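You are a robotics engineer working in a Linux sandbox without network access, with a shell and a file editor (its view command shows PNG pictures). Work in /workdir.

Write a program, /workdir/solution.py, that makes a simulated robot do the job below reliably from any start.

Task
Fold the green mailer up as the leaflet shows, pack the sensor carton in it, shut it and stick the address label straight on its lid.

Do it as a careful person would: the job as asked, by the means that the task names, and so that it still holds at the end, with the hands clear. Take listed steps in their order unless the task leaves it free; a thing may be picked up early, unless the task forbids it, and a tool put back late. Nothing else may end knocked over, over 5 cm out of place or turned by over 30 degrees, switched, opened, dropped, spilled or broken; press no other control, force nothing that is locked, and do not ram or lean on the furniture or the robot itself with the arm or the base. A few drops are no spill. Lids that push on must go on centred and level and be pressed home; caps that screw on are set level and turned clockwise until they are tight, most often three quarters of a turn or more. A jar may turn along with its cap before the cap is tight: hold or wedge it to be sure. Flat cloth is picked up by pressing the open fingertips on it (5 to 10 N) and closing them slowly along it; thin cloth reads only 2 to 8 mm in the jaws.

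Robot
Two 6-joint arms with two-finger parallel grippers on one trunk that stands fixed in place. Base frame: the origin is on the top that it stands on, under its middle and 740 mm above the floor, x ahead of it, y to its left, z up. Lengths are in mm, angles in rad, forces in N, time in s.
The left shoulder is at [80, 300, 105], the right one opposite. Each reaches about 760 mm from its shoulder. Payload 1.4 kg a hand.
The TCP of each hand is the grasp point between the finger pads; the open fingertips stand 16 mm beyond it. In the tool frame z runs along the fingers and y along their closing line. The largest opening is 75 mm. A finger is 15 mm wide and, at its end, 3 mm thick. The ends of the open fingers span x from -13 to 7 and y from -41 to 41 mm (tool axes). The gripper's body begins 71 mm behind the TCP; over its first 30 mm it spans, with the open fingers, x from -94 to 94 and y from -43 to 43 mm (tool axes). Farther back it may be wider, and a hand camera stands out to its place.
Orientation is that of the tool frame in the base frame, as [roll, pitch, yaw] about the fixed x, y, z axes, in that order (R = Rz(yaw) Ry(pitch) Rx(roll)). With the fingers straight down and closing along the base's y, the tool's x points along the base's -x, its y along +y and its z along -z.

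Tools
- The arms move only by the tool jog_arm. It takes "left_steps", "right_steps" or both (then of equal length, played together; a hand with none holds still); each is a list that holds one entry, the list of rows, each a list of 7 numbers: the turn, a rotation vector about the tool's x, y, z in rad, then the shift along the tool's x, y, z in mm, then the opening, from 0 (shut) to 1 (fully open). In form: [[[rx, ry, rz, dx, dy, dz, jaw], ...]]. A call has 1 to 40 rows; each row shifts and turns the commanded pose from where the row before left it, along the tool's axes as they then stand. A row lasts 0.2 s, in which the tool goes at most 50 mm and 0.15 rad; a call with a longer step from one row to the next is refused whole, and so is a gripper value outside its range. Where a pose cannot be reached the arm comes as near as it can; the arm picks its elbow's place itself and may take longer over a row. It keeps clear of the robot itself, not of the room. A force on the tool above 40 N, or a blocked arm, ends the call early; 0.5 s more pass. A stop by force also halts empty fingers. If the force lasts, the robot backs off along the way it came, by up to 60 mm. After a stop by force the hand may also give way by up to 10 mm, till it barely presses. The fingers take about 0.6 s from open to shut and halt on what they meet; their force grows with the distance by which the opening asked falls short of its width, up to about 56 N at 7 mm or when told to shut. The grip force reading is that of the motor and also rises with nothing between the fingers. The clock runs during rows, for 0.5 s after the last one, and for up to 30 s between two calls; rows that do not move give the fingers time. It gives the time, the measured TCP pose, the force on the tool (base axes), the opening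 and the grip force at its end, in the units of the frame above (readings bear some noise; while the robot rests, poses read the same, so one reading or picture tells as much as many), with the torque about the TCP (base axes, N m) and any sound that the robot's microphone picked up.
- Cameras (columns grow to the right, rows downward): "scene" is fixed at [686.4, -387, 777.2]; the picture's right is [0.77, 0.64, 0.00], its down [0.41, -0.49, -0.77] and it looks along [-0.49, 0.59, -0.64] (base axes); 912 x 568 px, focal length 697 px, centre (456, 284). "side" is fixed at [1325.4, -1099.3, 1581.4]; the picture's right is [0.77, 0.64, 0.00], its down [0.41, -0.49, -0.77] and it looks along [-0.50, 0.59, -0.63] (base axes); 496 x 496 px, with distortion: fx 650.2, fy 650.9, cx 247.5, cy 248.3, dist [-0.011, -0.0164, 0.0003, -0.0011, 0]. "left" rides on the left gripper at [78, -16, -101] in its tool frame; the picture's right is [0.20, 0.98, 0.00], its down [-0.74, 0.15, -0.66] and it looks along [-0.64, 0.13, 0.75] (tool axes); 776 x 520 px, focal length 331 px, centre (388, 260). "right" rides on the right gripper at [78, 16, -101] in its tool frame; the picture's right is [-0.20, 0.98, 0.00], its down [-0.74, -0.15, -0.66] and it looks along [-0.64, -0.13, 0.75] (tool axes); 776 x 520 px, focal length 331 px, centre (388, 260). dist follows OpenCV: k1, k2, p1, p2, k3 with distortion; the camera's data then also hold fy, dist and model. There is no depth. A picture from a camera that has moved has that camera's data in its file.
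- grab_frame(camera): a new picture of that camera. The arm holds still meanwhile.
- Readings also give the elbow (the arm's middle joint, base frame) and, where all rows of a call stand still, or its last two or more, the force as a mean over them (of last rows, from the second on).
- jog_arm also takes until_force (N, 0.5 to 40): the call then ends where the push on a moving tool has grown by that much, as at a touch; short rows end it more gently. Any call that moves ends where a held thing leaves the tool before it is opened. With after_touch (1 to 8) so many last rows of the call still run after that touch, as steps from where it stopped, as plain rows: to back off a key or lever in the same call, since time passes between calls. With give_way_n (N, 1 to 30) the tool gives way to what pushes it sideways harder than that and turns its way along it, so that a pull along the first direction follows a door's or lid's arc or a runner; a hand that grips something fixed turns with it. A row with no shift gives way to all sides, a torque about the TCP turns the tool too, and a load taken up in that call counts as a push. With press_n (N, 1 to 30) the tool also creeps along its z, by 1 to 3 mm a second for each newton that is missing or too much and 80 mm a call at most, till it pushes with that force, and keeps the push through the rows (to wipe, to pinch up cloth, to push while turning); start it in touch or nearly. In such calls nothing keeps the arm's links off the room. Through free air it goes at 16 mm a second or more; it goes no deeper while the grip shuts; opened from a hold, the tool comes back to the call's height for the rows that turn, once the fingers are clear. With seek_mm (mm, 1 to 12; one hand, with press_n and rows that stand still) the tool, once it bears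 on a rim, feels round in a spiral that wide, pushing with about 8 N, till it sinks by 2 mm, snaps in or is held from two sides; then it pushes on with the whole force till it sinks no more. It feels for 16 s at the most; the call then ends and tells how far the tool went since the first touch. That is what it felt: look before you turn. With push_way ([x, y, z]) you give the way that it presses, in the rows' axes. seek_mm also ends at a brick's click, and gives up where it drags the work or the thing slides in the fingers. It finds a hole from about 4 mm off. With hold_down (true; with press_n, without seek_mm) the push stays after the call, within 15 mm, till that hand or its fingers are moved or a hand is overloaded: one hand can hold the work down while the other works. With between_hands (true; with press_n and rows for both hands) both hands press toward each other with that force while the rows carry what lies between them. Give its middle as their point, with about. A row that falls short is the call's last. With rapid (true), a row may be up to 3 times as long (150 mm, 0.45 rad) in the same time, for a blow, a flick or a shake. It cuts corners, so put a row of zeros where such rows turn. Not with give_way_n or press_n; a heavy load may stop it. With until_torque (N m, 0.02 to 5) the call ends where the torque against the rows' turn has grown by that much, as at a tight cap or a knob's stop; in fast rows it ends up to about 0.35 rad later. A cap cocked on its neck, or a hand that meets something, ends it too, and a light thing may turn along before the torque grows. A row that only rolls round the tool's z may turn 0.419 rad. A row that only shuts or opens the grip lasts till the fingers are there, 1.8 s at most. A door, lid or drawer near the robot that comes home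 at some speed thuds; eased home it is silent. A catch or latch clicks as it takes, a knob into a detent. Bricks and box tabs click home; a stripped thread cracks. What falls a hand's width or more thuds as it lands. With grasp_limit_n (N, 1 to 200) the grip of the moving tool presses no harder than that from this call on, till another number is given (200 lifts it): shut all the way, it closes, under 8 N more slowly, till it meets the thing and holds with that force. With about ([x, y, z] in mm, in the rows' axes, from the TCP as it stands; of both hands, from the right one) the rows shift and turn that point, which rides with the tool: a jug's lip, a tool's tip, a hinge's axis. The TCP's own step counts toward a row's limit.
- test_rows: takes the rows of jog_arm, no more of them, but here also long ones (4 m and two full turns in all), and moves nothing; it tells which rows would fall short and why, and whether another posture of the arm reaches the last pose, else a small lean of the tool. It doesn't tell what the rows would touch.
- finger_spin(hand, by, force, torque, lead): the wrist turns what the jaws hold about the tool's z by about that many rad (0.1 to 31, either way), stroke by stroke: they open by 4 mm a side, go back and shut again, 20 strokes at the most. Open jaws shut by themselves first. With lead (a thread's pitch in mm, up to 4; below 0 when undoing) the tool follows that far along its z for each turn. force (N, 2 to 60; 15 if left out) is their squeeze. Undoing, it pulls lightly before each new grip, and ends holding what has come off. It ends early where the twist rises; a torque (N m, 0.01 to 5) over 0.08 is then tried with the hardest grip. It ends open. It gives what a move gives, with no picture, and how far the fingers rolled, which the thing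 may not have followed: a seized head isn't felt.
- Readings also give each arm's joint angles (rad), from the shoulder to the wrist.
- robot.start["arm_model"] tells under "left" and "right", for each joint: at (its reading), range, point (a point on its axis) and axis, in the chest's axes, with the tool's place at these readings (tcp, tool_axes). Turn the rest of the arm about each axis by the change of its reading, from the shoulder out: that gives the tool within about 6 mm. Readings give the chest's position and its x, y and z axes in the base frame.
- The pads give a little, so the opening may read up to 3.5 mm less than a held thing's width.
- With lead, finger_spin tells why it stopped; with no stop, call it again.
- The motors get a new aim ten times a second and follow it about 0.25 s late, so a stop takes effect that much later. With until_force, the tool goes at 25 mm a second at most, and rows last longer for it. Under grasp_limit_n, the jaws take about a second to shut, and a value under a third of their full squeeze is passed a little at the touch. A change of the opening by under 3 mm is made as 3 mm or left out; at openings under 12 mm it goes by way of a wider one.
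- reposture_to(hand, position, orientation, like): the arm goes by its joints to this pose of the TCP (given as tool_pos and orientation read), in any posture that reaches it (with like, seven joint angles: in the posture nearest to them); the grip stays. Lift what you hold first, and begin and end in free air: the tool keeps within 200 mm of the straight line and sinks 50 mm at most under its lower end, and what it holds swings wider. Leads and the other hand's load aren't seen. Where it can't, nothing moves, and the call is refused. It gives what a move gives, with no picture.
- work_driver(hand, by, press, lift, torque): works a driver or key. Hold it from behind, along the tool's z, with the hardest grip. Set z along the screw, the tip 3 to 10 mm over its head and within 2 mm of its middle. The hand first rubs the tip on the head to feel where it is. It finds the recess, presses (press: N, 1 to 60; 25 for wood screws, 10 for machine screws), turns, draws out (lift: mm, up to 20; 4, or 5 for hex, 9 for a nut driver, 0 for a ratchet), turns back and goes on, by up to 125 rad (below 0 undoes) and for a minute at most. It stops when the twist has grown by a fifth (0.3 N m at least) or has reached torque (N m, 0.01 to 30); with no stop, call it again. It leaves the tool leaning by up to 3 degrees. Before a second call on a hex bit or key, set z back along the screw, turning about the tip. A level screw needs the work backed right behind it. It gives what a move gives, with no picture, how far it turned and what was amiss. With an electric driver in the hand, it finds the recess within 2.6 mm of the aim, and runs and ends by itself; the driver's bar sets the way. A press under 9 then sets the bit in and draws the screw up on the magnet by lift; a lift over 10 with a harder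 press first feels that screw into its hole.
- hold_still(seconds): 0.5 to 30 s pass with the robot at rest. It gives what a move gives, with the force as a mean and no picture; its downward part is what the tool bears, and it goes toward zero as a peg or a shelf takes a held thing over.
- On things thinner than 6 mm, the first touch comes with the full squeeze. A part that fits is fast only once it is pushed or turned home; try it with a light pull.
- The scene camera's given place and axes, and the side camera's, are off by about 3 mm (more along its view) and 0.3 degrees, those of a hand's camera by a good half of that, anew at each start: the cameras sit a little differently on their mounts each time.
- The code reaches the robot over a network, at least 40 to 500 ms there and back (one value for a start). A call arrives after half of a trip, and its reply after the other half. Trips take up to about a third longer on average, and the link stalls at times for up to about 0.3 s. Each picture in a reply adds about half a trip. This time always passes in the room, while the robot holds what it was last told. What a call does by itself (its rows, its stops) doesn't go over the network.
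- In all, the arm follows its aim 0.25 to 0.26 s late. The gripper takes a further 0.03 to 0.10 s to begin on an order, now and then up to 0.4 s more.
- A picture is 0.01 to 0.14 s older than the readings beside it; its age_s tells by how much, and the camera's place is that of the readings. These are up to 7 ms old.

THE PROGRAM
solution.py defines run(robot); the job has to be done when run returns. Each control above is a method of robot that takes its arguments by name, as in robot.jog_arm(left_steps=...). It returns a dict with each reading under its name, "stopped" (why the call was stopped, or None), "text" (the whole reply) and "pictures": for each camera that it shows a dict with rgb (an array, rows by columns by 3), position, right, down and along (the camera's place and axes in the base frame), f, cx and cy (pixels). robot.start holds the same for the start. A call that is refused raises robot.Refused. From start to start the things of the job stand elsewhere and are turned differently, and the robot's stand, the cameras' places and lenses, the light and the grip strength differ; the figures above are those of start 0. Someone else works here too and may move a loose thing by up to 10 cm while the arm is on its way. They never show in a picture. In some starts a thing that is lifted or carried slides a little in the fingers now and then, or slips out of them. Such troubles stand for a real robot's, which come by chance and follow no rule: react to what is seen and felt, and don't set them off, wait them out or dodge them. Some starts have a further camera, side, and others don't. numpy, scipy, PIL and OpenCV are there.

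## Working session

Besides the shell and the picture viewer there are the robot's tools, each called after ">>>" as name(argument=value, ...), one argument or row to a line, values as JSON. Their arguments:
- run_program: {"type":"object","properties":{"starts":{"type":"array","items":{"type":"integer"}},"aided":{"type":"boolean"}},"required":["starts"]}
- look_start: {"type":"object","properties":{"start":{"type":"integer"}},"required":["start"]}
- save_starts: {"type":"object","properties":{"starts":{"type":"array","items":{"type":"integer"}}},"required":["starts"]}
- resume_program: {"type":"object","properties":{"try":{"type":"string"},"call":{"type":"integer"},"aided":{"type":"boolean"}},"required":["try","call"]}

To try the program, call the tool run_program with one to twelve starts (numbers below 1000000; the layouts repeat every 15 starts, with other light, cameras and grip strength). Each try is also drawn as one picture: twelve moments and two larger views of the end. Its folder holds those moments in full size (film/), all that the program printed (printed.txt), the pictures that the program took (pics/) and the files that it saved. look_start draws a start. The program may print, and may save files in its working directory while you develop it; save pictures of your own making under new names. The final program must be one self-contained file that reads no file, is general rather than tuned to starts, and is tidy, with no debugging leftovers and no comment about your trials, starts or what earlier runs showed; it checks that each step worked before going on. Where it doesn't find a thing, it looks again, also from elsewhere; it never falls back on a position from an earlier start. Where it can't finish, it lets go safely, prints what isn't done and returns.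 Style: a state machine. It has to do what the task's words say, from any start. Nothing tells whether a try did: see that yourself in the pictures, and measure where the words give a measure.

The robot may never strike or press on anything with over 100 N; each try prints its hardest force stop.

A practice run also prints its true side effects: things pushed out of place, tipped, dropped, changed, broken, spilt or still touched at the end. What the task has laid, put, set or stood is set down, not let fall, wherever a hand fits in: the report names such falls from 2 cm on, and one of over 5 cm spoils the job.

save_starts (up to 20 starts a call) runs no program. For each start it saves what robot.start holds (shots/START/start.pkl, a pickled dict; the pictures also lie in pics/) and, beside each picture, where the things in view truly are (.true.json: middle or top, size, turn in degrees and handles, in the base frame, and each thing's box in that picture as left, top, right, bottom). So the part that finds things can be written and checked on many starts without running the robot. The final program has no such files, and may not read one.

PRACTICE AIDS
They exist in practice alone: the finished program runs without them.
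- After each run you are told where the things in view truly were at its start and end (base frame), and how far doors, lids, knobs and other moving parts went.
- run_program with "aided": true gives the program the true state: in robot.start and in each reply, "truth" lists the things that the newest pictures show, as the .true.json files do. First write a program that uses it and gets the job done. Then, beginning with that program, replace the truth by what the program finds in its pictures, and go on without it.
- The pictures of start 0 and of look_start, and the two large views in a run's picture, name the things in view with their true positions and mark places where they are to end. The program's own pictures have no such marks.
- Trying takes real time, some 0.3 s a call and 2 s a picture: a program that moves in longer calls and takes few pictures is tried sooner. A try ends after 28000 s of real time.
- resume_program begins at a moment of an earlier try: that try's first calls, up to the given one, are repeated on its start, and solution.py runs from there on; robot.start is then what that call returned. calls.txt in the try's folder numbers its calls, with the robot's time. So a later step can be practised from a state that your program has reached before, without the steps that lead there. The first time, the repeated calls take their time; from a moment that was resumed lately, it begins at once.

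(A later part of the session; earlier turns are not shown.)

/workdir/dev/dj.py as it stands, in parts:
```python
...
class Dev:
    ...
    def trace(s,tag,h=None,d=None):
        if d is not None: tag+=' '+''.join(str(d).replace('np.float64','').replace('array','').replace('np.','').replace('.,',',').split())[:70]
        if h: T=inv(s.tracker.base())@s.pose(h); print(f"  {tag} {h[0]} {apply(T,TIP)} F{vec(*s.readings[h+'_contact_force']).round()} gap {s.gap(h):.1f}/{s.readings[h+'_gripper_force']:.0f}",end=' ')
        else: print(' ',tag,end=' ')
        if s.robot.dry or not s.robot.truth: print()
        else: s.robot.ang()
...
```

>>> run_program(
  starts=[0,1,2,3,4,5,6,7,8,11],
  aided=true,
)

```text
start 0: the program ran to its end; ended at 1226 s after 540 calls; force stops 1, the hardest at 40 N; side effects: post box on the floor; picture: runs/060_start0/film.png
truly, at the start (base frame, mm): green mailer middle [261.0, 243.0, 2.0], turned 127.0 degrees; sensor carton middle [125.0, -120.0, 16.0], turned 89.0 degrees; green mailer inside top [258.0, 241.0, 3.0], turned 127.0 degrees; address label middle [138.0, 550.0, 75.0], turned 89.0 degrees; green mailer front wall middle [330.0, 294.0, 2.0], turned to 0.0 degrees (shut 90.0, open 0.0); green mailer left front ear middle [395.0, 206.0, 2.0], turned to -0.0 degrees (shut 90.0, open 0.0); green mailer right front ear middle [263.0, 382.0, 2.0], turned to -0.0 degrees (shut 90.0, open 0.0); green mailer left outer wall middle [332.0, 149.0, 2.0], turned to -0.0 degrees (shut 90.0, open 0.0); green mailer left wall top middle [351.0, 123.0, 2.0], turned to 0.0 degrees (shut 90.0, open 0.0); green mailer left inner wall middle [370.0, 98.0, 2.0], turned to 0.0 degrees (shut 90.0, open 0.0);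 green mailer right outer wall middle [191.0, 338.0, 2.0], turned to -0.0 degrees (shut 90.0, open 0.0); green mailer back wall middle [193.0, 192.0, 2.0], turned to -0.0 degrees (shut 90.0, open 0.0); green mailer left back ear middle [260.0, 105.0, 2.0], turned to 0.0 degrees (shut 90.0, open 0.0); green mailer right wall top middle [172.0, 363.0, 2.0], turned to 0.0 degrees (shut 90.0, open 0.0); green mailer right inner wall middle [153.0, 389.0, 2.0], turned to 0.0 degrees (shut 90.0, open 0.0); green mailer right back ear middle [128.0, 281.0, 2.0], turned to 0.0 degrees (shut 90.0, open 0.0)
truly, at the end (base frame, mm): green mailer middle [812.0, -262.0, -681.0], turned -167.0 degrees; sensor carton middle [125.0, -120.0, 16.0], turned 89.0 degrees; address label middle [138.0, 550.0, 75.0], turned 89.0 degrees; label feeder middle [102.0, 551.0, 38.0], turned 89.0 degrees
truly, parts that move: green mailer front wall turns from 90 (shut) to 0 (open) degrees: 0 at the start, 0 to 138.8 on the way, 87.6 at the end; green mailer left front ear turns from 90 (shut) to 0 (open) degrees: -0 at the start, -5.8 to 161.3 on the way, 89.5 at the end; green mailer right front ear turns from 90 (shut) to 0 (open) degrees: -0 at the start, -5.8 to 163.4 on the way, 83.4 at the end; green mailer left outer wall turns from 90 (shut) to 0 (open) degrees: -0 at the start, -0 to 90 on the way, 89.6 at the end; green mailer left wall top turns from 90 (shut) to 0 (open) degrees: 0 at the start, 0 to 81.4 on the way, 79.5 at the end; green mailer left inner wall turns from 90 (shut) to 0 (open) degrees: 0 at the start, 0 to 111.6 on the way, 99.7 at the end; green mailer right outer wall turns from 90 (shut) to 0 (open) degrees: -0 at the start, -0.2 to 90.5 on the way, 43.5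 at the end; green mailer back wall turns from 90 (shut) to 0 (open) degrees: -0 at the start, -0.2 to 139.6 on the way, 90.8 at the end
Trying again to roll the side walls over and click them home: lost sight of the mailer.
 Trying again to roll the side walls over and click them home: lost sight of the mailer.
 Trying again to roll the side walls over and click them home: lost sight of the mailer.
 Not done: could not roll the side walls over and click them home, nor do what comes after that.

start 1: the program ran to its end; ended at 1480 s after 698 calls; force stops 4, the hardest at 40 N; side effects: none; picture: runs/060_start1/film.png
truly, at the start (base frame, mm): green mailer middle [199.0, 242.0, 2.0], turned 103.0 degrees; sensor carton middle [136.0, -116.0, 16.0], turned 91.0 degrees; green mailer inside top [195.0, 241.0, 3.0], turned 103.0 degrees; address label middle [124.0, 554.0, 75.0], turned 91.0 degrees; green mailer front wall middle [282.0, 262.0, 2.0], turned to 0.0 degrees (shut 90.0, open 0.0); green mailer right front ear middle [256.0, 368.0, 2.0], turned to -0.0 degrees (shut 90.0, open 0.0); green mailer left front ear middle [307.0, 154.0, 2.0], turned to -0.0 degrees (shut 90.0, open 0.0); green mailer right outer wall middle [172.0, 356.0, 2.0], turned to -0.0 degrees (shut 90.0, open 0.0); green mailer left outer wall middle [226.0, 127.0, 2.0], turned to -0.0 degrees (shut 90.0, open 0.0); green mailer right wall top middle [164.0, 388.0, 2.0], turned to 0.0 degrees (shut 90.0, open 0.0); green mailer left wall top middle [234.0, 96.0, 2.0], turned to 0.0 degrees (shut 90.0, open 0.0); green mailer right inner wall middle [157.0, 418.0, 2.0], turned to 0.0 degrees (shut 90.0, open 0.0); green mailer left inner wall middle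 [241.0, 65.0, 2.0], turned to 0.0 degrees (shut 90.0, open 0.0); green mailer back wall middle [116.0, 222.0, 2.0], turned to -0.0 degrees (shut 90.0, open 0.0); green mailer right back ear middle [92.0, 329.0, 2.0], turned to 0.0 degrees (shut 90.0, open 0.0); green mailer left back ear middle [143.0, 115.0, 2.0], turned to 0.0 degrees (shut 90.0, open 0.0)
truly, at the end (base frame, mm): green mailer middle [712.0, 42.0, -659.0], turned -92.0 degrees; sensor carton middle [136.0, -116.0, 16.0], turned 91.0 degrees; address label middle [124.0, 554.0, 75.0], turned 91.0 degrees; label feeder middle [88.0, 554.0, 38.0], turned 91.0 degrees
truly, parts that move: green mailer front wall turns from 90 (shut) to 0 (open) degrees: 0 at the start, 0 to 127.8 on the way, 88.9 at the end; green mailer right front ear turns from 90 (shut) to 0 (open) degrees: -0 at the start, -0 to 166.3 on the way, 86.8 at the end; green mailer left front ear turns from 90 (shut) to 0 (open) degrees: -0 at the start, -0 to 163.7 on the way, 89.5 at the end; green mailer right outer wall turns from 90 (shut) to 0 (open) degrees: -0 at the start, -0 to 0.9 on the way, 0.1 at the end; green mailer left outer wall turns from 90 (shut) to 0 (open) degrees: -0 at the start, -0 to 90.4 on the way, 89.6 at the end; green mailer right wall top turns from 90 (shut) to 0 (open) degrees: 0 at the start, -0.2 to 0.1 on the way, -0.1 at the end; green mailer left wall top turns from 90 (shut) to 0 (open) degrees: 0 at the start, 0 to 82.7 on the way, 79.9 at the end; green mailer right inner wall turns from 90 (shut) to 0 (open) degrees: 0 at the start, -0.1 to 0 on the way, -0.1 at the end
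Not done: could not roll the side walls over and click them home, nor do what comes after that.

start 2: the program ran to its end; ended at 929 s after 400 calls; force stops 1, the hardest at 40 N; side effects: none; picture: runs/060_start2/film.png
truly, at the start (base frame, mm): green mailer middle [215.0, 319.0, 2.0], turned 69.0 degrees; sensor carton middle [91.0, -84.0, 16.0], turned 90.0 degrees; green mailer inside top [212.0, 320.0, 3.0], turned 69.0 degrees; address label middle [87.0, 586.0, 75.0], turned 90.0 degrees; green mailer front wall middle [295.0, 288.0, 2.0], turned to 0.0 degrees (shut 90.0, open 0.0); green mailer right front ear middle [333.0, 391.0, 2.0], turned to -0.0 degrees (shut 90.0, open 0.0); green mailer left front ear middle [255.0, 186.0, 2.0], turned to -0.0 degrees (shut 90.0, open 0.0); green mailer right outer wall middle [257.0, 428.0, 2.0], turned to -0.0 degrees (shut 90.0, open 0.0); green mailer right wall top middle [269.0, 459.0, 2.0], turned to 0.0 degrees (shut 90.0, open 0.0); green mailer right inner wall middle [280.0, 488.0, 2.0], turned to 0.0 degrees (shut 90.0, open 0.0); green mailer left outer wall middle [174.0, 209.0, 2.0], turned to -0.0 degrees (shut 90.0, open 0.0); green mailer left wall top middle [162.0, 178.0, 2.0], turned to 0.0 degrees (shut 90.0, open 0.0); green mailer back wall middle [135.0, 349.0, 2.0], turned to -0.0 degrees (shut 90.0, open 0.0); green mailer right back ear middle [176.0, 451.0, 2.0], turned to 0.0 degrees (shut 90.0, open 0.0); green mailer left inner wall middle [151.0, 149.0, 2.0], turned to 0.0 degrees (shut 90.0, open 0.0); green mailer left back ear middle [98.0, 246.0, 2.0], turned to 0.0 degrees (shut 90.0, open 0.0)
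truly, at the end (base frame, mm): green mailer middle [289.0, -83.0, 2.0], turned -77.0 degrees; sensor carton middle [91.0, -84.0, 16.0], turned 90.0 degrees; green mailer inside top [293.0, -82.0, 3.0], turned -77.0 degrees; address label middle [87.0, 586.0, 75.0], turned 90.0 degrees; label feeder middle [51.0, 586.0, 38.0], turned 90.0 degrees; green mailer right inner wall middle [329.0, -259.0, 16.0], turned to 1.0 degrees (shut 90.0, open 0.0); green mailer right wall top middle [322.0, -228.0, 10.0], turned to 0.9 degrees (shut 90.0, open 0.0); green mailer right front ear middle [271.0, -176.0, 34.0], turned to 85.2 degrees (shut 90.0, open 0.0); green mailer right outer wall middle [315.0, -197.0, 6.0], turned to 8.1 degrees (shut 90.0, open 0.0); green mailer right back ear middle [347.0, -160.0, 35.0], turned to 83.9 degrees (shut 90.0, open 0.0); green mailer right lid wing middle [394.0, -160.0, 112.0], turned to -1.1 degrees (shut 90.0, open 0.0); green mailer front wall middle [228.0, -97.0, 30.0], turned to 77.8 degrees (shut 90.0, open 0.0)
truly, parts that move: green mailer front wall turns from 90 (shut) to 0 (open) degrees: 0 at the start, 0 to 140.4 on the way, 77.8 at the end; green mailer right front ear turns from 90 (shut) to 0 (open) degrees: -0 at the start, -8.3 to 162.1 on the way, 85.2 at the end; green mailer left front ear turns from 90 (shut) to 0 (open) degrees: -0 at the start, -8.3 to 162.4 on the way, 73 at the end; green mailer right outer wall turns from 90 (shut) to 0 (open) degrees: -0 at the start, -0 to 24.9 on the way, 8.1 at the end; green mailer right wall top turns from 90 (shut) to 0 (open) degrees: 0 at the start, -0.1 to 3.4 on the way, 0.9 at the end; green mailer right inner wall turns from 90 (shut) to 0 (open) degrees: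 0 at the start, -0.1 to 2.9 on the way, 1 at the end; green mailer left outer wall turns from 90 (shut) to 0 (open) degrees: -0 at the start, -0 to 90.4 on the way, 41.9 at the end; green mailer left wall top turns from 90 (shut) to 0 (open) degrees: 0 at the start, -0.1 to 66.7 on the way, 16.4 at the end
Trying again to roll the side walls over and click them home: the fingers missed a panel.
 Trying again to roll the side walls over and click them home: the fingers missed a panel.
 Trying again to roll the side walls over and click them home: the fingers missed a panel.
 Not done: could not roll the side walls over and click them home, nor do what comes after that.

start 3: the program ran to its end; ended at 1174 s after 498 calls; force stops 0; side effects: none; picture: runs/060_start3/film.png
truly, at the start (base frame, mm): green mailer middle [219.0, 241.0, 2.0], turned 64.0 degrees; sensor carton middle [130.0, -105.0, 16.0], turned 91.0 degrees; green mailer inside top [215.0, 243.0, 3.0], turned 64.0 degrees; address label middle [112.0, 565.0, 75.0], turned 91.0 degrees; green mailer right front ear middle [343.0, 302.0, 2.0], turned to -0.0 degrees (shut 90.0, open 0.0); green mailer right outer wall middle [271.0, 346.0, 2.0], turned to -0.0 degrees (shut 90.0, open 0.0); green mailer right wall top middle [285.0, 376.0, 2.0], turned to 0.0 degrees (shut 90.0, open 0.0); green mailer front wall middle [295.0, 203.0, 2.0], turned to 0.0 degrees (shut 90.0, open 0.0); green mailer right inner wall middle [299.0, 404.0, 2.0], turned to 0.0 degrees (shut 90.0, open 0.0); green mailer right back ear middle [192.0, 377.0, 2.0], turned to 0.0 degrees (shut 90.0, open 0.0); green mailer left front ear middle [245.0, 105.0, 2.0], turned to -0.0 degrees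 (shut 90.0, open 0.0); green mailer back wall middle [142.0, 279.0, 2.0], turned to -0.0 degrees (shut 90.0, open 0.0); green mailer left outer wall middle [167.0, 136.0, 2.0], turned to -0.0 degrees (shut 90.0, open 0.0); green mailer right lid wing middle [109.0, 405.0, 2.0], turned to 0.0 degrees (shut 90.0, open 0.0); green mailer left wall top middle [152.0, 107.0, 2.0], turned to 0.0 degrees (shut 90.0, open 0.0); green mailer left back ear middle [94.0, 180.0, 2.0], turned to 0.0 degrees (shut 90.0, open 0.0)
truly, at the end (base frame, mm): green mailer middle [343.0, -31.0, 2.0], turned -89.0 degrees; sensor carton middle [345.0, -28.0, 19.0], turned 91.0 degrees; address label middle [352.0, -49.0, 59.0], turned -87.0 degrees; label feeder middle [76.0, 564.0, 38.0], turned 91.0 degrees
truly, parts that move: green mailer right front ear turns from 90 (shut) to 0 (open) degrees: -0 at the start, -7.9 to 158.7 on the way, 89.5 at the end; green mailer right outer wall turns from 90 (shut) to 0 (open) degrees: -0 at the start, -0 to 90.3 on the way, 89.6 at the end; green mailer right wall top turns from 90 (shut) to 0 (open) degrees: 0 at the start, 0 to 98.4 on the way, 80.2 at the end; green mailer front wall turns from 90 (shut) to 0 (open) degrees: 0 at the start, 0 to 140.2 on the way, 89.4 at the end; green mailer right inner wall turns from 90 (shut) to 0 (open) degrees: 0 at the start, 0 to 110.2 on the way, 99 at the end; green mailer right back ear turns from 90 (shut) to 0 (open) degrees: 0 at the start, -7.9 to 155.8 on the way, 89.5 at the end; green mailer left front ear turns from 90 (shut) to 0 (open) degrees: -0 at the start, -7.9 to 161.8 on the way, 89.5 at the end; green mailer back wall turns from 90 (shut) to 0 (open) degrees: -0 at the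 start, -0.8 to 140 on the way, 91.1 at the end
Trying again to find the label straight on the lid: the label is not in its place.
 Trying again to find the label straight on the lid: the label is not in its place.
 Trying again to find the label straight on the lid: the label is not in its place.
 Not done: could not find the label straight on the lid, nor do what comes after that.

start 4: the program ran to its end; ended at 1263 s after 504 calls; force stops 0; side effects: none; picture: runs/060_start4/film.png
truly, at the start (base frame, mm): green mailer middle [223.0, 279.0, 2.0], turned 112.0 degrees; sensor carton middle [127.0, -106.0, 16.0], turned 90.0 degrees; green mailer inside top [219.0, 278.0, 3.0], turned 112.0 degrees; address label middle [119.0, 564.0, 75.0], turned 90.0 degrees; green mailer front wall middle [302.0, 311.0, 2.0], turned to 0.0 degrees (shut 90.0, open 0.0); green mailer left front ear middle [342.0, 209.0, 2.0], turned to -0.0 degrees (shut 90.0, open 0.0); green mailer right front ear middle [260.0, 413.0, 2.0], turned to -0.0 degrees (shut 90.0, open 0.0); green mailer left outer wall middle [267.0, 171.0, 2.0], turned to -0.0 degrees (shut 90.0, open 0.0); green mailer left wall top middle [279.0, 141.0, 2.0], turned to 0.0 degrees (shut 90.0, open 0.0); green mailer left inner wall middle [291.0, 111.0, 2.0], turned to 0.0 degrees (shut 90.0, open 0.0); green mailer right outer wall middle [179.0, 388.0, 2.0], turned to -0.0 degrees (shut 90.0, open 0.0); green mailer back wall middle [144.0, 247.0, 2.0], turned to -0.0 degrees (shut 90.0, open 0.0); green mailer left back ear middle [186.0, 146.0, 2.0], turned to 0.0 degrees (shut 90.0, open 0.0); green mailer right wall top middle [167.0, 418.0, 2.0], turned to 0.0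 degrees (shut 90.0, open 0.0); green mailer right inner wall middle [155.0, 448.0, 2.0], turned to 0.0 degrees (shut 90.0, open 0.0); green mailer right back ear middle [104.0, 350.0, 2.0], turned to 0.0 degrees (shut 90.0, open 0.0)
truly, at the end (base frame, mm): green mailer middle [344.0, -31.0, 2.0], turned -89.0 degrees; sensor carton middle [345.0, -30.0, 19.0], turned 91.0 degrees; green mailer inside top [348.0, -31.0, 3.0], turned -89.0 degrees; address label middle [354.0, -49.0, 59.0], turned -86.0 degrees; label feeder middle [83.0, 564.0, 38.0], turned 90.0 degrees
truly, parts that move: green mailer front wall turns from 90 (shut) to 0 (open) degrees: 0 at the start, 0 to 138.8 on the way, 89.3 at the end; green mailer left front ear turns from 90 (shut) to 0 (open) degrees: -0 at the start, -5.7 to 160.3 on the way, 89.5 at the end; green mailer right front ear turns from 90 (shut) to 0 (open) degrees: -0 at the start, -5.7 to 163.4 on the way, 89.5 at the end; green mailer left outer wall turns from 90 (shut) to 0 (open) degrees: -0 at the start, -0 to 89.9 on the way, 89.5 at the end; green mailer left wall top turns from 90 (shut) to 0 (open) degrees: 0 at the start, -0.1 to 95.6 on the way, 93.3 at the end; green mailer left inner wall turns from 90 (shut) to 0 (open) degrees: 0 at the start, -0.1 to 107.5 on the way, 86 at the end; green mailer right outer wall turns from 90 (shut) to 0 (open) degrees: -0 at the start, -0 to 89.9 on the way, 89.6 at the end; green mailer back wall turns from 90 (shut) to 0 (open) degrees: -0 at the start, -2.5 to 140 on the way, 91.1 at the end
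Trying again to find the label straight on the lid: the label is not in its place.
 Trying again to find the label straight on the lid: the label is not in its place.
 Trying again to find the label straight on the lid: the label is not in its place.
 Not done: could not find the label straight on the lid, nor do what comes after that.

start 5: the program ran to its end; ended at 986 s after 438 calls; force stops 0; side effects: none; picture: runs/060_start5/film.png
truly, at the start (base frame, mm): green mailer middle [305.0, 215.0, 2.0], turned 90.0 degrees; sensor carton middle [142.0, -128.0, 16.0], turned 90.0 degrees; green mailer inside top [301.0, 215.0, 3.0], turned 90.0 degrees; address label middle [141.0, 542.0, 75.0], turned 90.0 degrees; green mailer right front ear middle [389.0, 325.0, 2.0], turned to -0.0 degrees (shut 90.0, open 0.0); green mailer front wall middle [390.0, 215.0, 2.0], turned to -0.0 degrees (shut 90.0, open 0.0); green mailer right outer wall middle [305.0, 333.0, 2.0], turned to -0.0 degrees (shut 90.0, open 0.0); green mailer right wall top middle [305.0, 365.0, 2.0], turned to 0.0 degrees (shut 90.0, open 0.0); green mailer right inner wall middle [305.0, 397.0, 2.0], turned to 0.0 degrees (shut 90.0, open 0.0); green mailer right back ear middle [221.0, 325.0, 2.0], turned to 0.0 degrees (shut 90.0, open 0.0); green mailer left front ear middle [389.0, 105.0, 2.0], turned to -0.0 degrees (shut 90.0, open 0.0); green mailer back wall middle [219.0, 215.0, 2.0], turned to -0.0 degrees (shut 90.0, open 0.0); green mailer left outer wall middle [305.0, 98.0, 2.0], turned to -0.0 degrees (shut 90.0, open 0.0); green mailer left wall top middle [305.0, 65.0, 2.0], turned to 0.0 degrees (shut 90.0, open 0.0); green mailer left back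 ear middle [221.0, 105.0, 2.0], turned to 0.0 degrees (shut 90.0, open 0.0); green mailer right lid wing middle [134.0, 313.0, 2.0], turned to 0.0 degrees (shut 90.0, open 0.0)
truly, at the end (base frame, mm): green mailer middle [338.0, -49.0, 2.0], turned -89.0 degrees; sensor carton middle [142.0, -128.0, 16.0], turned 90.0 degrees; green mailer inside top [342.0, -49.0, 3.0], turned -89.0 degrees; address label middle [141.0, 542.0, 75.0], turned 90.0 degrees; label feeder middle [105.0, 542.0, 38.0], turned 90.0 degrees; green mailer right inner wall middle [340.0, -230.0, 17.0], turned to 0.6 degrees (shut 90.0, open 0.0); green mailer right wall top middle [340.0, -199.0, 11.0], turned to 0.9 degrees (shut 90.0, open 0.0); green mailer right front ear middle [301.0, -145.0, 32.0], turned to 66.1 degrees (shut 90.0, open 0.0); green mailer right outer wall middle [339.0, -167.0, 6.0], turned to 9.0 degrees (shut 90.0, open 0.0)
truly, parts that move: green mailer right front ear turns from 90 (shut) to 0 (open) degrees: -0 at the start, -6.7 to 156.6 on the way, 66.1 at the end; green mailer front wall turns from 90 (shut) to 0 (open) degrees: -0 at the start, -0 to 139.6 on the way, 81.4 at the end; green mailer right outer wall turns from 90 (shut) to 0 (open) degrees: -0 at the start, -0 to 24.3 on the way, 9 at the end; green mailer right wall top turns from 90 (shut) to 0 (open) degrees: 0 at the start, 0 to 1.2 on the way, 0.9 at the end; green mailer right inner wall turns from 90 (shut) to 0 (open) degrees: 0 at the start, 0 to 0.6 on the way, 0.6 at the end; green mailer right back ear turns from 90 (shut) to 0 (open) degrees: 0 at the start, -7.8 to 154.2 on the way, 82 at the end; green mailer left front ear turns from 90 (shut) to 0 (open) degrees: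 -0 at the start, -6.7 to 157.2 on the way, 52.2 at the end; green mailer back wall turns from 90 (shut) to 0 (open) degrees: -0 at the start, -0.1 to 139.9 on the way, 76.4 at the end
Trying again to fold the ears in: found no room to fold an ear.
 Trying again to fold the ears in: found no room to fold an ear.
 Trying again to fold the ears in: found no room to fold an ear.
 Not done: could not fold the ears in, nor do what comes after that.

start 6: the program ran to its end; ended at 1167 s after 542 calls; force stops 0; side effects: none; picture: runs/060_start6/film.png
truly, at the start (base frame, mm): green mailer middle [209.0, 215.0, 2.0], turned 98.0 degrees; sensor carton middle [138.0, -123.0, 16.0], turned 91.0 degrees; green mailer inside top [205.0, 214.0, 3.0], turned 98.0 degrees; address label middle [119.0, 547.0, 75.0], turned 91.0 degrees; green mailer front wall middle [294.0, 227.0, 2.0], turned to 0.0 degrees (shut 90.0, open 0.0); green mailer right front ear middle [277.0, 335.0, 2.0], turned to -0.0 degrees (shut 90.0, open 0.0); green mailer left front ear middle [308.0, 118.0, 2.0], turned to -0.0 degrees (shut 90.0, open 0.0); green mailer right outer wall middle [193.0, 331.0, 2.0], turned to -0.0 degrees (shut 90.0, open 0.0); green mailer right wall top middle [188.0, 363.0, 2.0], turned to 0.0 degrees (shut 90.0, open 0.0); green mailer right inner wall middle [183.0, 395.0, 2.0], turned to 0.0 degrees (shut 90.0, open 0.0); green mailer left outer wall middle [226.0, 98.0, 2.0], turned to -0.0 degrees (shut 90.0, open 0.0); green mailer left wall top middle [230.0, 66.0, 2.0], turned to 0.0 degrees (shut 90.0, open 0.0); green mailer right back ear middle [110.0, 311.0, 2.0], turned to 0.0 degrees (shut 90.0, open 0.0); green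 mailer back wall middle [124.0, 203.0, 2.0], turned to -0.0 degrees (shut 90.0, open 0.0); green mailer left inner wall middle [235.0, 35.0, 2.0], turned to 0.0 degrees (shut 90.0, open 0.0); green mailer left back ear middle [141.0, 94.0, 2.0], turned to 0.0 degrees (shut 90.0, open 0.0)
truly, at the end (base frame, mm): green mailer middle [335.0, -36.0, 2.0], turned -91.0 degrees; sensor carton middle [342.0, -35.0, 19.0], turned 88.0 degrees; address label middle [347.0, -58.0, 60.0], turned -89.0 degrees; label feeder middle [83.0, 546.0, 38.0], turned 91.0 degrees; green mailer right front ear middle [302.0, -121.0, 29.0], turned to 89.5 degrees (shut 90.0, open 0.0); green mailer right wall top middle [333.0, -122.0, 60.0], turned to 80.6 degrees (shut 90.0, open 0.0)
truly, parts that move: green mailer front wall turns from 90 (shut) to 0 (open) degrees: 0 at the start, 0 to 128.7 on the way, 89.4 at the end; green mailer right front ear turns from 90 (shut) to 0 (open) degrees: -0 at the start, -0 to 159.8 on the way, 89.5 at the end; green mailer left front ear turns from 90 (shut) to 0 (open) degrees: -0 at the start, -0 to 161.7 on the way, 89.5 at the end; green mailer right outer wall turns from 90 (shut) to 0 (open) degrees: -0 at the start, -0 to 90.1 on the way, 89.6 at the end; green mailer right wall top turns from 90 (shut) to 0 (open) degrees: 0 at the start, -0.1 to 98.3 on the way, 80.6 at the end; green mailer right inner wall turns from 90 (shut) to 0 (open) degrees: 0 at the start, -0.1 to 112.2 on the way, 98.6 at the end; green mailer left outer wall turns from 90 (shut) to 0 (open) degrees: -0 at the start, -0 to 90.3 on the way, 89.5 at the end; green mailer left wall top turns from 90 (shut) to 0 (open) degrees: 0 at the start, -0.1 to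 95.6 on the way, 93.9 at the end
Trying again to find the label straight on the lid: the label is not in its place.
 Trying again to find the label straight on the lid: the label is not in its place.
 Trying again to find the label straight on the lid: the label is not in its place.
 Not done: could not find the label straight on the lid, nor do what comes after that.

start 7: the program ran to its end; ended at 1086 s after 508 calls; force stops 0; side effects: none; picture: runs/060_start7/film.png
truly, at the start (base frame, mm): green mailer middle [259.0, 301.0, 2.0], turned 81.0 degrees; sensor carton middle [145.0, -125.0, 16.0], turned 91.0 degrees; green mailer inside top [255.0, 301.0, 3.0], turned 81.0 degrees; address label middle [127.0, 544.0, 75.0], turned 91.0 degrees; green mailer front wall middle [343.0, 287.0, 2.0], turned to 0.0 degrees (shut 90.0, open 0.0); green mailer right front ear middle [359.0, 396.0, 2.0], turned to -0.0 degrees (shut 90.0, open 0.0); green mailer left front ear middle [325.0, 179.0, 2.0], turned to -0.0 degrees (shut 90.0, open 0.0); green mailer right outer wall middle [277.0, 417.0, 2.0], turned to -0.0 degrees (shut 90.0, open 0.0); green mailer right wall top middle [282.0, 449.0, 2.0], turned to 0.0 degrees (shut 90.0, open 0.0); green mailer left outer wall middle [240.0, 184.0, 2.0], turned to -0.0 degrees (shut 90.0, open 0.0); green mailer right inner wall middle [287.0, 480.0, 2.0], turned to 0.0 degrees (shut 90.0, open 0.0); green mailer left wall top middle [235.0, 152.0, 2.0], turned to 0.0 degrees (shut 90.0, open 0.0); green mailer back wall middle [174.0, 314.0, 2.0], turned to -0.0 degrees (shut 90.0, open 0.0); green mailer right back ear middle [193.0, 422.0, 2.0], turned to 0.0 degrees (shut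 90.0, open 0.0); green mailer left inner wall middle [230.0, 121.0, 2.0], turned to 0.0 degrees (shut 90.0, open 0.0); green mailer left back ear middle [158.0, 205.0, 2.0], turned to 0.0 degrees (shut 90.0, open 0.0)
truly, at the end (base frame, mm): green mailer middle [340.0, -34.0, 2.0], turned -90.0 degrees; sensor carton middle [347.0, -33.0, 19.0], turned 89.0 degrees; address label middle [353.0, -51.0, 59.0], turned -88.0 degrees; label feeder middle [92.0, 544.0, 38.0], turned 91.0 degrees
truly, parts that move: green mailer front wall turns from 90 (shut) to 0 (open) degrees: 0 at the start, 0 to 140.2 on the way, 89.3 at the end; green mailer right front ear turns from 90 (shut) to 0 (open) degrees: -0 at the start, -7.8 to 162.4 on the way, 89.5 at the end; green mailer left front ear turns from 90 (shut) to 0 (open) degrees: -0 at the start, -7.8 to 164.4 on the way, 89.5 at the end; green mailer right outer wall turns from 90 (shut) to 0 (open) degrees: -0 at the start, -0 to 90 on the way, 89.5 at the end; green mailer right wall top turns from 90 (shut) to 0 (open) degrees: 0 at the start, 0 to 98.4 on the way, 93.7 at the end; green mailer left outer wall turns from 90 (shut) to 0 (open) degrees: -0 at the start, -0.1 to 90.3 on the way, 89.5 at the end; green mailer right inner wall turns from 90 (shut) to 0 (open) degrees: 0 at the start, 0 to 110.7 on the way, 85.6 at the end; green mailer left wall top turns from 90 (shut) to 0 (open) degrees: 0 at the start, -0.1 to 95.7 on the way, 93.5 at the end
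Trying again to find the label straight on the lid: the label is not in its place.
 Trying again to find the label straight on the lid: the label is not in its place.
 Trying again to find the label straight on the lid: the label is not in its place.
 Not done: could not find the label straight on the lid, nor do what comes after that.

start 8: the program ran to its end; ended at 1088 s after 512 calls; force stops 0; side effects: none; picture: runs/060_start8/film.png
truly, at the start (base frame, mm): green mailer middle [192.0, 220.0, 2.0], turned 81.0 degrees; sensor carton middle [122.0, -114.0, 16.0], turned 89.0 degrees; green mailer inside top [188.0, 221.0, 3.0], turned 81.0 degrees; address label middle [130.0, 556.0, 75.0], turned 89.0 degrees; green mailer right front ear middle [292.0, 316.0, 2.0], turned to -0.0 degrees (shut 90.0, open 0.0); green mailer front wall middle [276.0, 207.0, 2.0], turned to 0.0 degrees (shut 90.0, open 0.0); green mailer right outer wall middle [210.0, 337.0, 2.0], turned to -0.0 degrees (shut 90.0, open 0.0); green mailer right wall top middle [214.0, 369.0, 2.0], turned to 0.0 degrees (shut 90.0, open 0.0); green mailer right inner wall middle [219.0, 400.0, 2.0], turned to 0.0 degrees (shut 90.0, open 0.0); green mailer left front ear middle [258.0, 99.0, 2.0], turned to -0.0 degrees (shut 90.0, open 0.0); green mailer right back ear middle [125.0, 342.0, 2.0], turned to 0.0 degrees (shut 90.0, open 0.0); green mailer left outer wall middle [174.0, 104.0, 2.0], turned to -0.0 degrees (shut 90.0, open 0.0); green mailer back wall middle [107.0, 233.0, 2.0], turned to -0.0 degrees (shut 90.0, open 0.0); green mailer left wall top middle [169.0, 72.0, 2.0], turned to 0.0 degrees (shut 90.0, open 0.0); green mailer left inner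 wall middle [164.0, 41.0, 2.0], turned to 0.0 degrees (shut 90.0, open 0.0); green mailer left back ear middle [92.0, 125.0, 2.0], turned to 0.0 degrees (shut 90.0, open 0.0)
truly, at the end (base frame, mm): green mailer middle [339.0, -36.0, 2.0], turned -90.0 degrees; sensor carton middle [341.0, -31.0, 19.0], turned 90.0 degrees; address label middle [347.0, -55.0, 59.0], turned -87.0 degrees; label feeder middle [94.0, 556.0, 38.0], turned 89.0 degrees; green mailer right front ear middle [306.0, -121.0, 29.0], turned to 89.5 degrees (shut 90.0, open 0.0)
truly, parts that move: green mailer right front ear turns from 90 (shut) to 0 (open) degrees: -0 at the start, -6.7 to 163 on the way, 89.5 at the end; green mailer front wall turns from 90 (shut) to 0 (open) degrees: 0 at the start, 0 to 139.5 on the way, 89.4 at the end; green mailer right outer wall turns from 90 (shut) to 0 (open) degrees: -0 at the start, -0 to 90.4 on the way, 89.6 at the end; green mailer right wall top turns from 90 (shut) to 0 (open) degrees: 0 at the start, -0.1 to 98.5 on the way, 80.2 at the end; green mailer right inner wall turns from 90 (shut) to 0 (open) degrees: 0 at the start, 0 to 110.4 on the way, 99 at the end; green mailer left front ear turns from 90 (shut) to 0 (open) degrees: -0 at the start, -6.7 to 162.9 on the way, 89.5 at the end; green mailer right back ear turns from 90 (shut) to 0 (open) degrees: 0 at the start, -6.7 to 151.5 on the way, 89.5 at the end; green mailer left outer wall turns from 90 (shut) to 0 (open) degrees: -0 at the start, -0 to 90.3 on the way, 89.6 at the end
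Trying again to find the label straight on the lid: the label is not in its place.
 Trying again to find the label straight on the lid: the label is not in its place.
 Trying again to find the label straight on the lid: the label is not in its place.
 Not done: could not find the label straight on the lid, nor do what comes after that.

start 11: the program ran to its end; ended at 1440 s after 671 calls; force stops 2, the hardest at 40 N; side effects: none; picture: runs/060_start11/film.png
truly, at the start (base frame, mm): green mailer middle [216.0, 303.0, 2.0], turned 111.0 degrees; sensor carton middle [114.0, -47.0, 16.0], turned 79.0 degrees; green mailer inside top [212.0, 301.0, 3.0], turned 111.0 degrees; address label middle [84.0, 590.0, 75.0], turned 89.0 degrees; green mailer left front ear middle [333.0, 230.0, 2.0], turned to -0.0 degrees (shut 90.0, open 0.0); green mailer front wall middle [295.0, 333.0, 2.0], turned to 0.0 degrees (shut 90.0, open 0.0); green mailer left outer wall middle [257.0, 193.0, 2.0], turned to -0.0 degrees (shut 90.0, open 0.0); green mailer left wall top middle [269.0, 163.0, 2.0], turned to 0.0 degrees (shut 90.0, open 0.0); green mailer right front ear middle [255.0, 435.0, 2.0], turned to -0.0 degrees (shut 90.0, open 0.0); green mailer left inner wall middle [280.0, 133.0, 2.0], turned to 0.0 degrees (shut 90.0, open 0.0); green mailer right outer wall middle [174.0, 413.0, 2.0], turned to -0.0 degrees (shut 90.0, open 0.0); green mailer left back ear middle [176.0, 170.0, 2.0], turned to 0.0 degrees (shut 90.0, open 0.0); green mailer back wall middle [136.0, 272.0, 2.0], turned to -0.0 degrees (shut 90.0, open 0.0); green mailer right wall top middle [162.0, 443.0, 2.0], turned to 0.0 degrees (shut 90.0, open 0.0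); green mailer right inner wall middle [151.0, 473.0, 2.0], turned to 0.0 degrees (shut 90.0, open 0.0); green mailer right back ear middle [98.0, 375.0, 2.0], turned to 0.0 degrees (shut 90.0, open 0.0)
truly, at the end (base frame, mm): green mailer middle [319.0, 67.0, 2.0], turned -95.0 degrees; sensor carton middle [114.0, -47.0, 16.0], turned 79.0 degrees; green mailer inside top [323.0, 67.0, 3.0], turned -95.0 degrees; address label middle [84.0, 590.0, 75.0], turned 89.0 degrees; label feeder middle [48.0, 591.0, 38.0], turned 89.0 degrees; green mailer left front ear middle [294.0, 155.0, 29.0], turned to 89.5 degrees (shut 90.0, open 0.0); green mailer left wall top middle [326.0, 152.0, 60.0], turned to 77.3 degrees (shut 90.0, open 0.0); green mailer left outer wall middle [326.0, 155.0, 31.0], turned to 89.7 degrees (shut 90.0, open 0.0); green mailer left lid wing middle [382.0, 160.0, 115.0], turned to 0.7 degrees (shut 90.0, open 0.0); green mailer left inner wall middle [325.0, 148.0, 33.0], turned to 101.8 degrees (shut 90.0, open 0.0); green mailer left back ear middle [357.0, 149.0, 29.0], turned to 89.5 degrees (shut 90.0, open 0.0)
truly, parts that move: green mailer left front ear turns from 90 (shut) to 0 (open) degrees: -0 at the start, -5.5 to 157.5 on the way, 89.5 at the end; green mailer front wall turns from 90 (shut) to 0 (open) degrees: 0 at the start, 0 to 138.7 on the way, 89.5 at the end; green mailer left outer wall turns from 90 (shut) to 0 (open) degrees: -0 at the start, -0.1 to 90.3 on the way, 89.7 at the end; green mailer left wall top turns from 90 (shut) to 0 (open) degrees: 0 at the start, 0 to 79.8 on the way, 77.3 at the end; green mailer right front ear turns from 90 (shut) to 0 (open) degrees: -0 at the start, -5.5 to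 161.5 on the way, 89.5 at the end; green mailer left inner wall turns from 90 (shut) to 0 (open) degrees: 0 at the start, 0 to 110.3 on the way, 101.8 at the end; green mailer right outer wall turns from 90 (shut) to 0 (open) degrees: -0 at the start, -0 to 90.4 on the way, 89.5 at the end; green mailer left back ear turns from 90 (shut) to 0 (open) degrees: 0 at the start, -1.2 to 151.9 on the way, 89.5 at the end
Not done: could not roll the side walls over and click them home, nor do what comes after that.
```

```bash
cd /workdir/runs; for d in $(ls -d 06[0-9]_start*); do echo $d $(grep -c '^==' $d/trace.txt) "$(grep '^==' $d/trace.txt | tail -1 | cut -c1-50)"; grep -E '^(Trying|Done|Not|Traceback)' $d/trace.txt | cut -c1-130; done
```

```text
060_start0 38 == lock_sides call 539 t 1218 cpu 166
Trying again to roll the side walls over and click them home: lost sight of the mailer.
Trying again to roll the side walls over and click them home: lost sight of the mailer.
Trying again to roll the side walls over and click them home: lost sight of the mailer.
Trying again to roll the side walls over and click them home: lost sight of the mailer.
Not done: could not roll the side walls over and click them home, nor do what comes after that.
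060_start1 41 == lock_sides call 692 t 1456 cpu 149
Not done: could not roll the side walls over and click them home, nor do what comes after that.
060_start11 40 == lock_sides call 664 t 1415 cpu 137
Not done: could not roll the side walls over and click them home, nor do what comes after that.
060_start2 30 == lock_sides call 398 t 922 cpu 104
Trying again to roll the side walls over and click them home: lost sight of the mailer.
Trying again to roll the side walls over and click them home: the fingers missed a panel.
Trying again to roll the side walls over and click them home: the fingers missed a panel.
Trying again to roll the side walls over and click them home: the fingers missed a panel.
Not done: could not roll the side walls over and click them home, nor do what comes after that.
060_start3 41 == check_label call 497 t 1168 cpu 114 label [-8.7
Trying again to find the label straight on the lid: the label is not in its place.
Trying again to find the label straight on the lid: the label is not in its place.
Trying again to find the label straight on the lid: the label is not in its place.
Trying again to find the label straight on the lid: the label is not in its place.
Not done: could not find the label straight on the lid, nor do what comes after that.
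060_start4 42 == check_label call 503 t 1256 cpu 125 label [-9.7
Trying again to find the label straight on the lid: the label is not in its place.
Trying again to find the label straight on the lid: the label is not in its place.
Trying again to find the label straight on the lid: the label is not in its place.
Trying again to find the label straight on the lid: the label is not in its place.
Not done: could not find the label straight on the lid, nor do what comes after that.
060_start5 36 == fold_ears call 437 t 980 cpu 137
Trying again to roll the side walls over and click them home: lost sight of the mailer.
Trying again to fold the ears in: found no room to fold an ear.
Trying again to fold the ears in: found no room to fold an ear.
Trying again to fold the ears in: found no room to fold an ear.
Trying again to fold the ears in: found no room to fold an ear.
Not done: could not fold the ears in, nor do what comes after that.
060_start6 42 == check_label call 541 t 1162 cpu 145 label [-12.
Trying again to fold the back wall: the fingers missed a panel.
Trying again to find the label straight on the lid: the label is not in its place.
Trying again to find the label straight on the lid: the label is not in its place.
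Trying again to find the label straight on the lid: the label is not in its place.
Trying again to find the label straight on the lid: the label is not in its place.
Not done: could not find the label straight on the lid, nor do what comes after that.
060_start7 41 == check_label call 507 t 1080 cpu 118 label [-13.
Trying again to find the label straight on the lid: the label is not in its place.
Trying again to find the label straight on the lid: the label is not in its place.
Trying again to find the label straight on the lid: the label is not in its place.
Trying again to find the label straight on the lid: the label is not in its place.
Not done: could not find the label straight on the lid, nor do what comes after that.
060_start8 41 == check_label call 511 t 1083 cpu 123 label [-8. 
Trying again to find the table's edge, the mailer, the carton and the label: did not find the label.
Trying again to find the label straight on the lid: the label is not in its place.
Trying again to find the label straight on the lid: the label is not in its place.
Trying again to find the label straight on the lid: the label is not in its place.
Trying again to find the label straight on the lid: the label is not in its place.
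Not done: could not find the label straight on the lid, nor do what comes after that.
```

```bash
cd /workdir/dev; for k in 3 4 6 7 8; do echo "--- $k"; c=$(grep '^== press_home' ../runs/060_start$k/trace.txt | head -1 | awk '{print $4}'); grep -A40 '^== take_label' ../runs/060_start$k/trace.txt | grep -E 'before|label |on lid|== check|== press_l' | sed -e 's/np.float64//g' -e 's/  */ /g' | cut -c1-150 | head -7; done
```

```text
--- 3
== take_label call 412 t 931 cpu 93
 found the label left pics 113 113 [109. 564.8 1.2 86. ] true ([112.0, 565.0, 75.0], 91.0)
 before (([96.2,573.,1.,75.]),False_,([109.,564.8,86.])) l [ 188.3 -574.3 120.9] F[-0. 0. -0.] gap 57.7/0 w+=89 LI=91 TU=88 w-=89 | [ 345. -32. -180.]
== stick_label call 425 t 966 cpu 95
 label (([12.8,3.,-3.]),True_) l [ 17.8 19.4 132. ] F[ 1. 0. -0.] gap 0.5/37 w+=89 LI=91 TU=88 w-=89 | [ 345. -32. -180.] 0 c433
== press_label call 444 t 1007 cpu 97 label [-8.7 18.2 60. ] yaw 92 tilt 2 z [57.0, 63.0]
 press the label on (150,70,-180) l [ 1.5 18. 108.4] F[-2. 3. -1.] gap 0.0/26 w+=89 LI=91 TU=88 w-=89 | [ 343. -32. -179.] 0 c449
--- 4
== take_label call 422 t 1013 cpu 100
 found the label left pics 115 115 [114.2 564.4 0.8 86. ] true ([119.0, 564.0, 75.0], 90.0)
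 before (([101.5,573.7,0.2,75.]),False_,([114.2,564.4,86.])) l [ 171.3 -575.2 121.2] F[-1. 0. -1.] gap 57.7/0 w+=89 LI=91 w-=89 TU=88 | [ 345. -32. -1
== stick_label call 434 t 1045 cpu 102
 label (([13.5,4.,-4.]),True_) l [ 16.1 20.3 133.3] F[-1. -1. 0.] gap 0.3/12 w+=89 LI=91 w-=89 TU=88 | [ 345. -32. -179.] 0 c441
== press_label call 452 t 1090 cpu 104 label [-9.7 18.2 60. ] yaw 93 tilt 2 z [57.0, 63.0]
 press the label on (180,85,-135) r [ 0.3 20.7 104.8] F[ 0. -2. -1.] gap 0.0/45 w+=89 LI=91 w-=89 TU=88 | [ 344. -31. -179.] 0 c457
--- 6
== take_label call 456 t 930 cpu 121
 found the label left pics 120 120 [119. 546.3 1. 84. ] true ([119.0, 547.0, 75.0], 91.0)
 before (([109.,557.3,1.,75.]),False_,([119.,546.3,84.])) l [ 190.9 -547.9 115.5] F[-0. -0. 0.] gap 58.0/0 w+=89 LI=91 TU=92 w-=89 | [336. -37. 179.] 
== stick_label call 469 t 961 cpu 123
 label (([11.8,2.8,-2.]),True_) l [ 16. 20.4 132. ] F[ 0. -1. -0.] gap 0.4/16 w+=89 LI=91 TU=92 w-=89 | [336. -37. 179.] 0 c477
== press_label call 487 t 997 cpu 125 label [-12.4 20.8 60. ] yaw 92 tilt 2 z [57.0, 62.0]
 press the label on (180,70,135) l [ 1.9 22.4 109.4] F[ 1. -0. 1.] gap 0.0/44 w+=89 LI=91 TU=92 w-=89 | [335. -37. 179.] 0 c492
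--- 7
== take_label call 421 t 859 cpu 96
 found the label left pics 116 116 [118.1 545.3 1.5 84. ] true ([127.0, 544.0, 75.0], 91.0)
 before (([110.8,550.3,-0.2,75.]),False_,([118.1,545.3,84.])) l [ 178.1 -555.8 118.6] F[ 0. 1. -0.] gap 58.1/0 LI=91 w+=89 TU=89 w-=89 | [ 342. -35. -
== stick_label call 435 t 890 cpu 98
 label (([14.8,1.5,-3.2]),True_) l [ 15.6 20.6 134. ] F[0. 1. 0.] gap 0.4/32 LI=91 w+=89 TU=89 w-=89 | [ 342. -35. -180.] 0 c443
== press_label call 454 t 930 cpu 100 label [-13. 17. 59.] yaw 92 tilt 2 z [57.0, 62.0]
 press the label on (180,85,-135) r [ -0.8 20.1 106.1] F[ 1. -0. -0.] gap 0.0/39 LI=91 w+=89 TU=89 w-=89 | [ 340. -34. -180.] 0 c459
--- 8
== take_label call 428 t 864 cpu 104
 found the label left pics 120 120 [127.9 557.2 -1.2 86. ] true ([130.0, 556.0, 75.0], 89.0)
 before (([117.8,565.5,-1.8,75.]),False_,([127.9,557.2,86.])) l [ 179.5 -564.1 120.5] F[-1. -1. -0.] gap 57.6/0 w+=89 LI=91 TU=88 w-=88 | [ 340. -37. 
== stick_label call 440 t 894 cpu 105
 label (([13.,2.2,-3.2]),True_) l [ 17.1 18.6 133.1] F[0. 0. 1.] gap 0.4/10 w+=89 LI=91 TU=88 w-=88 | [ 340. -37. -180.] 0 c447
== press_label call 459 t 931 cpu 107 label [-8. 19. 60.] yaw 93 tilt 2 z [57.0, 63.0]
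 press the label on (180,70,135) l [ 1.5 20.7 105.9] F[ 1. -1. 1.] gap 0.0/41 w+=89 LI=91 TU=88 w-=88 | [ 339. -36. -180.] 0 c464
```

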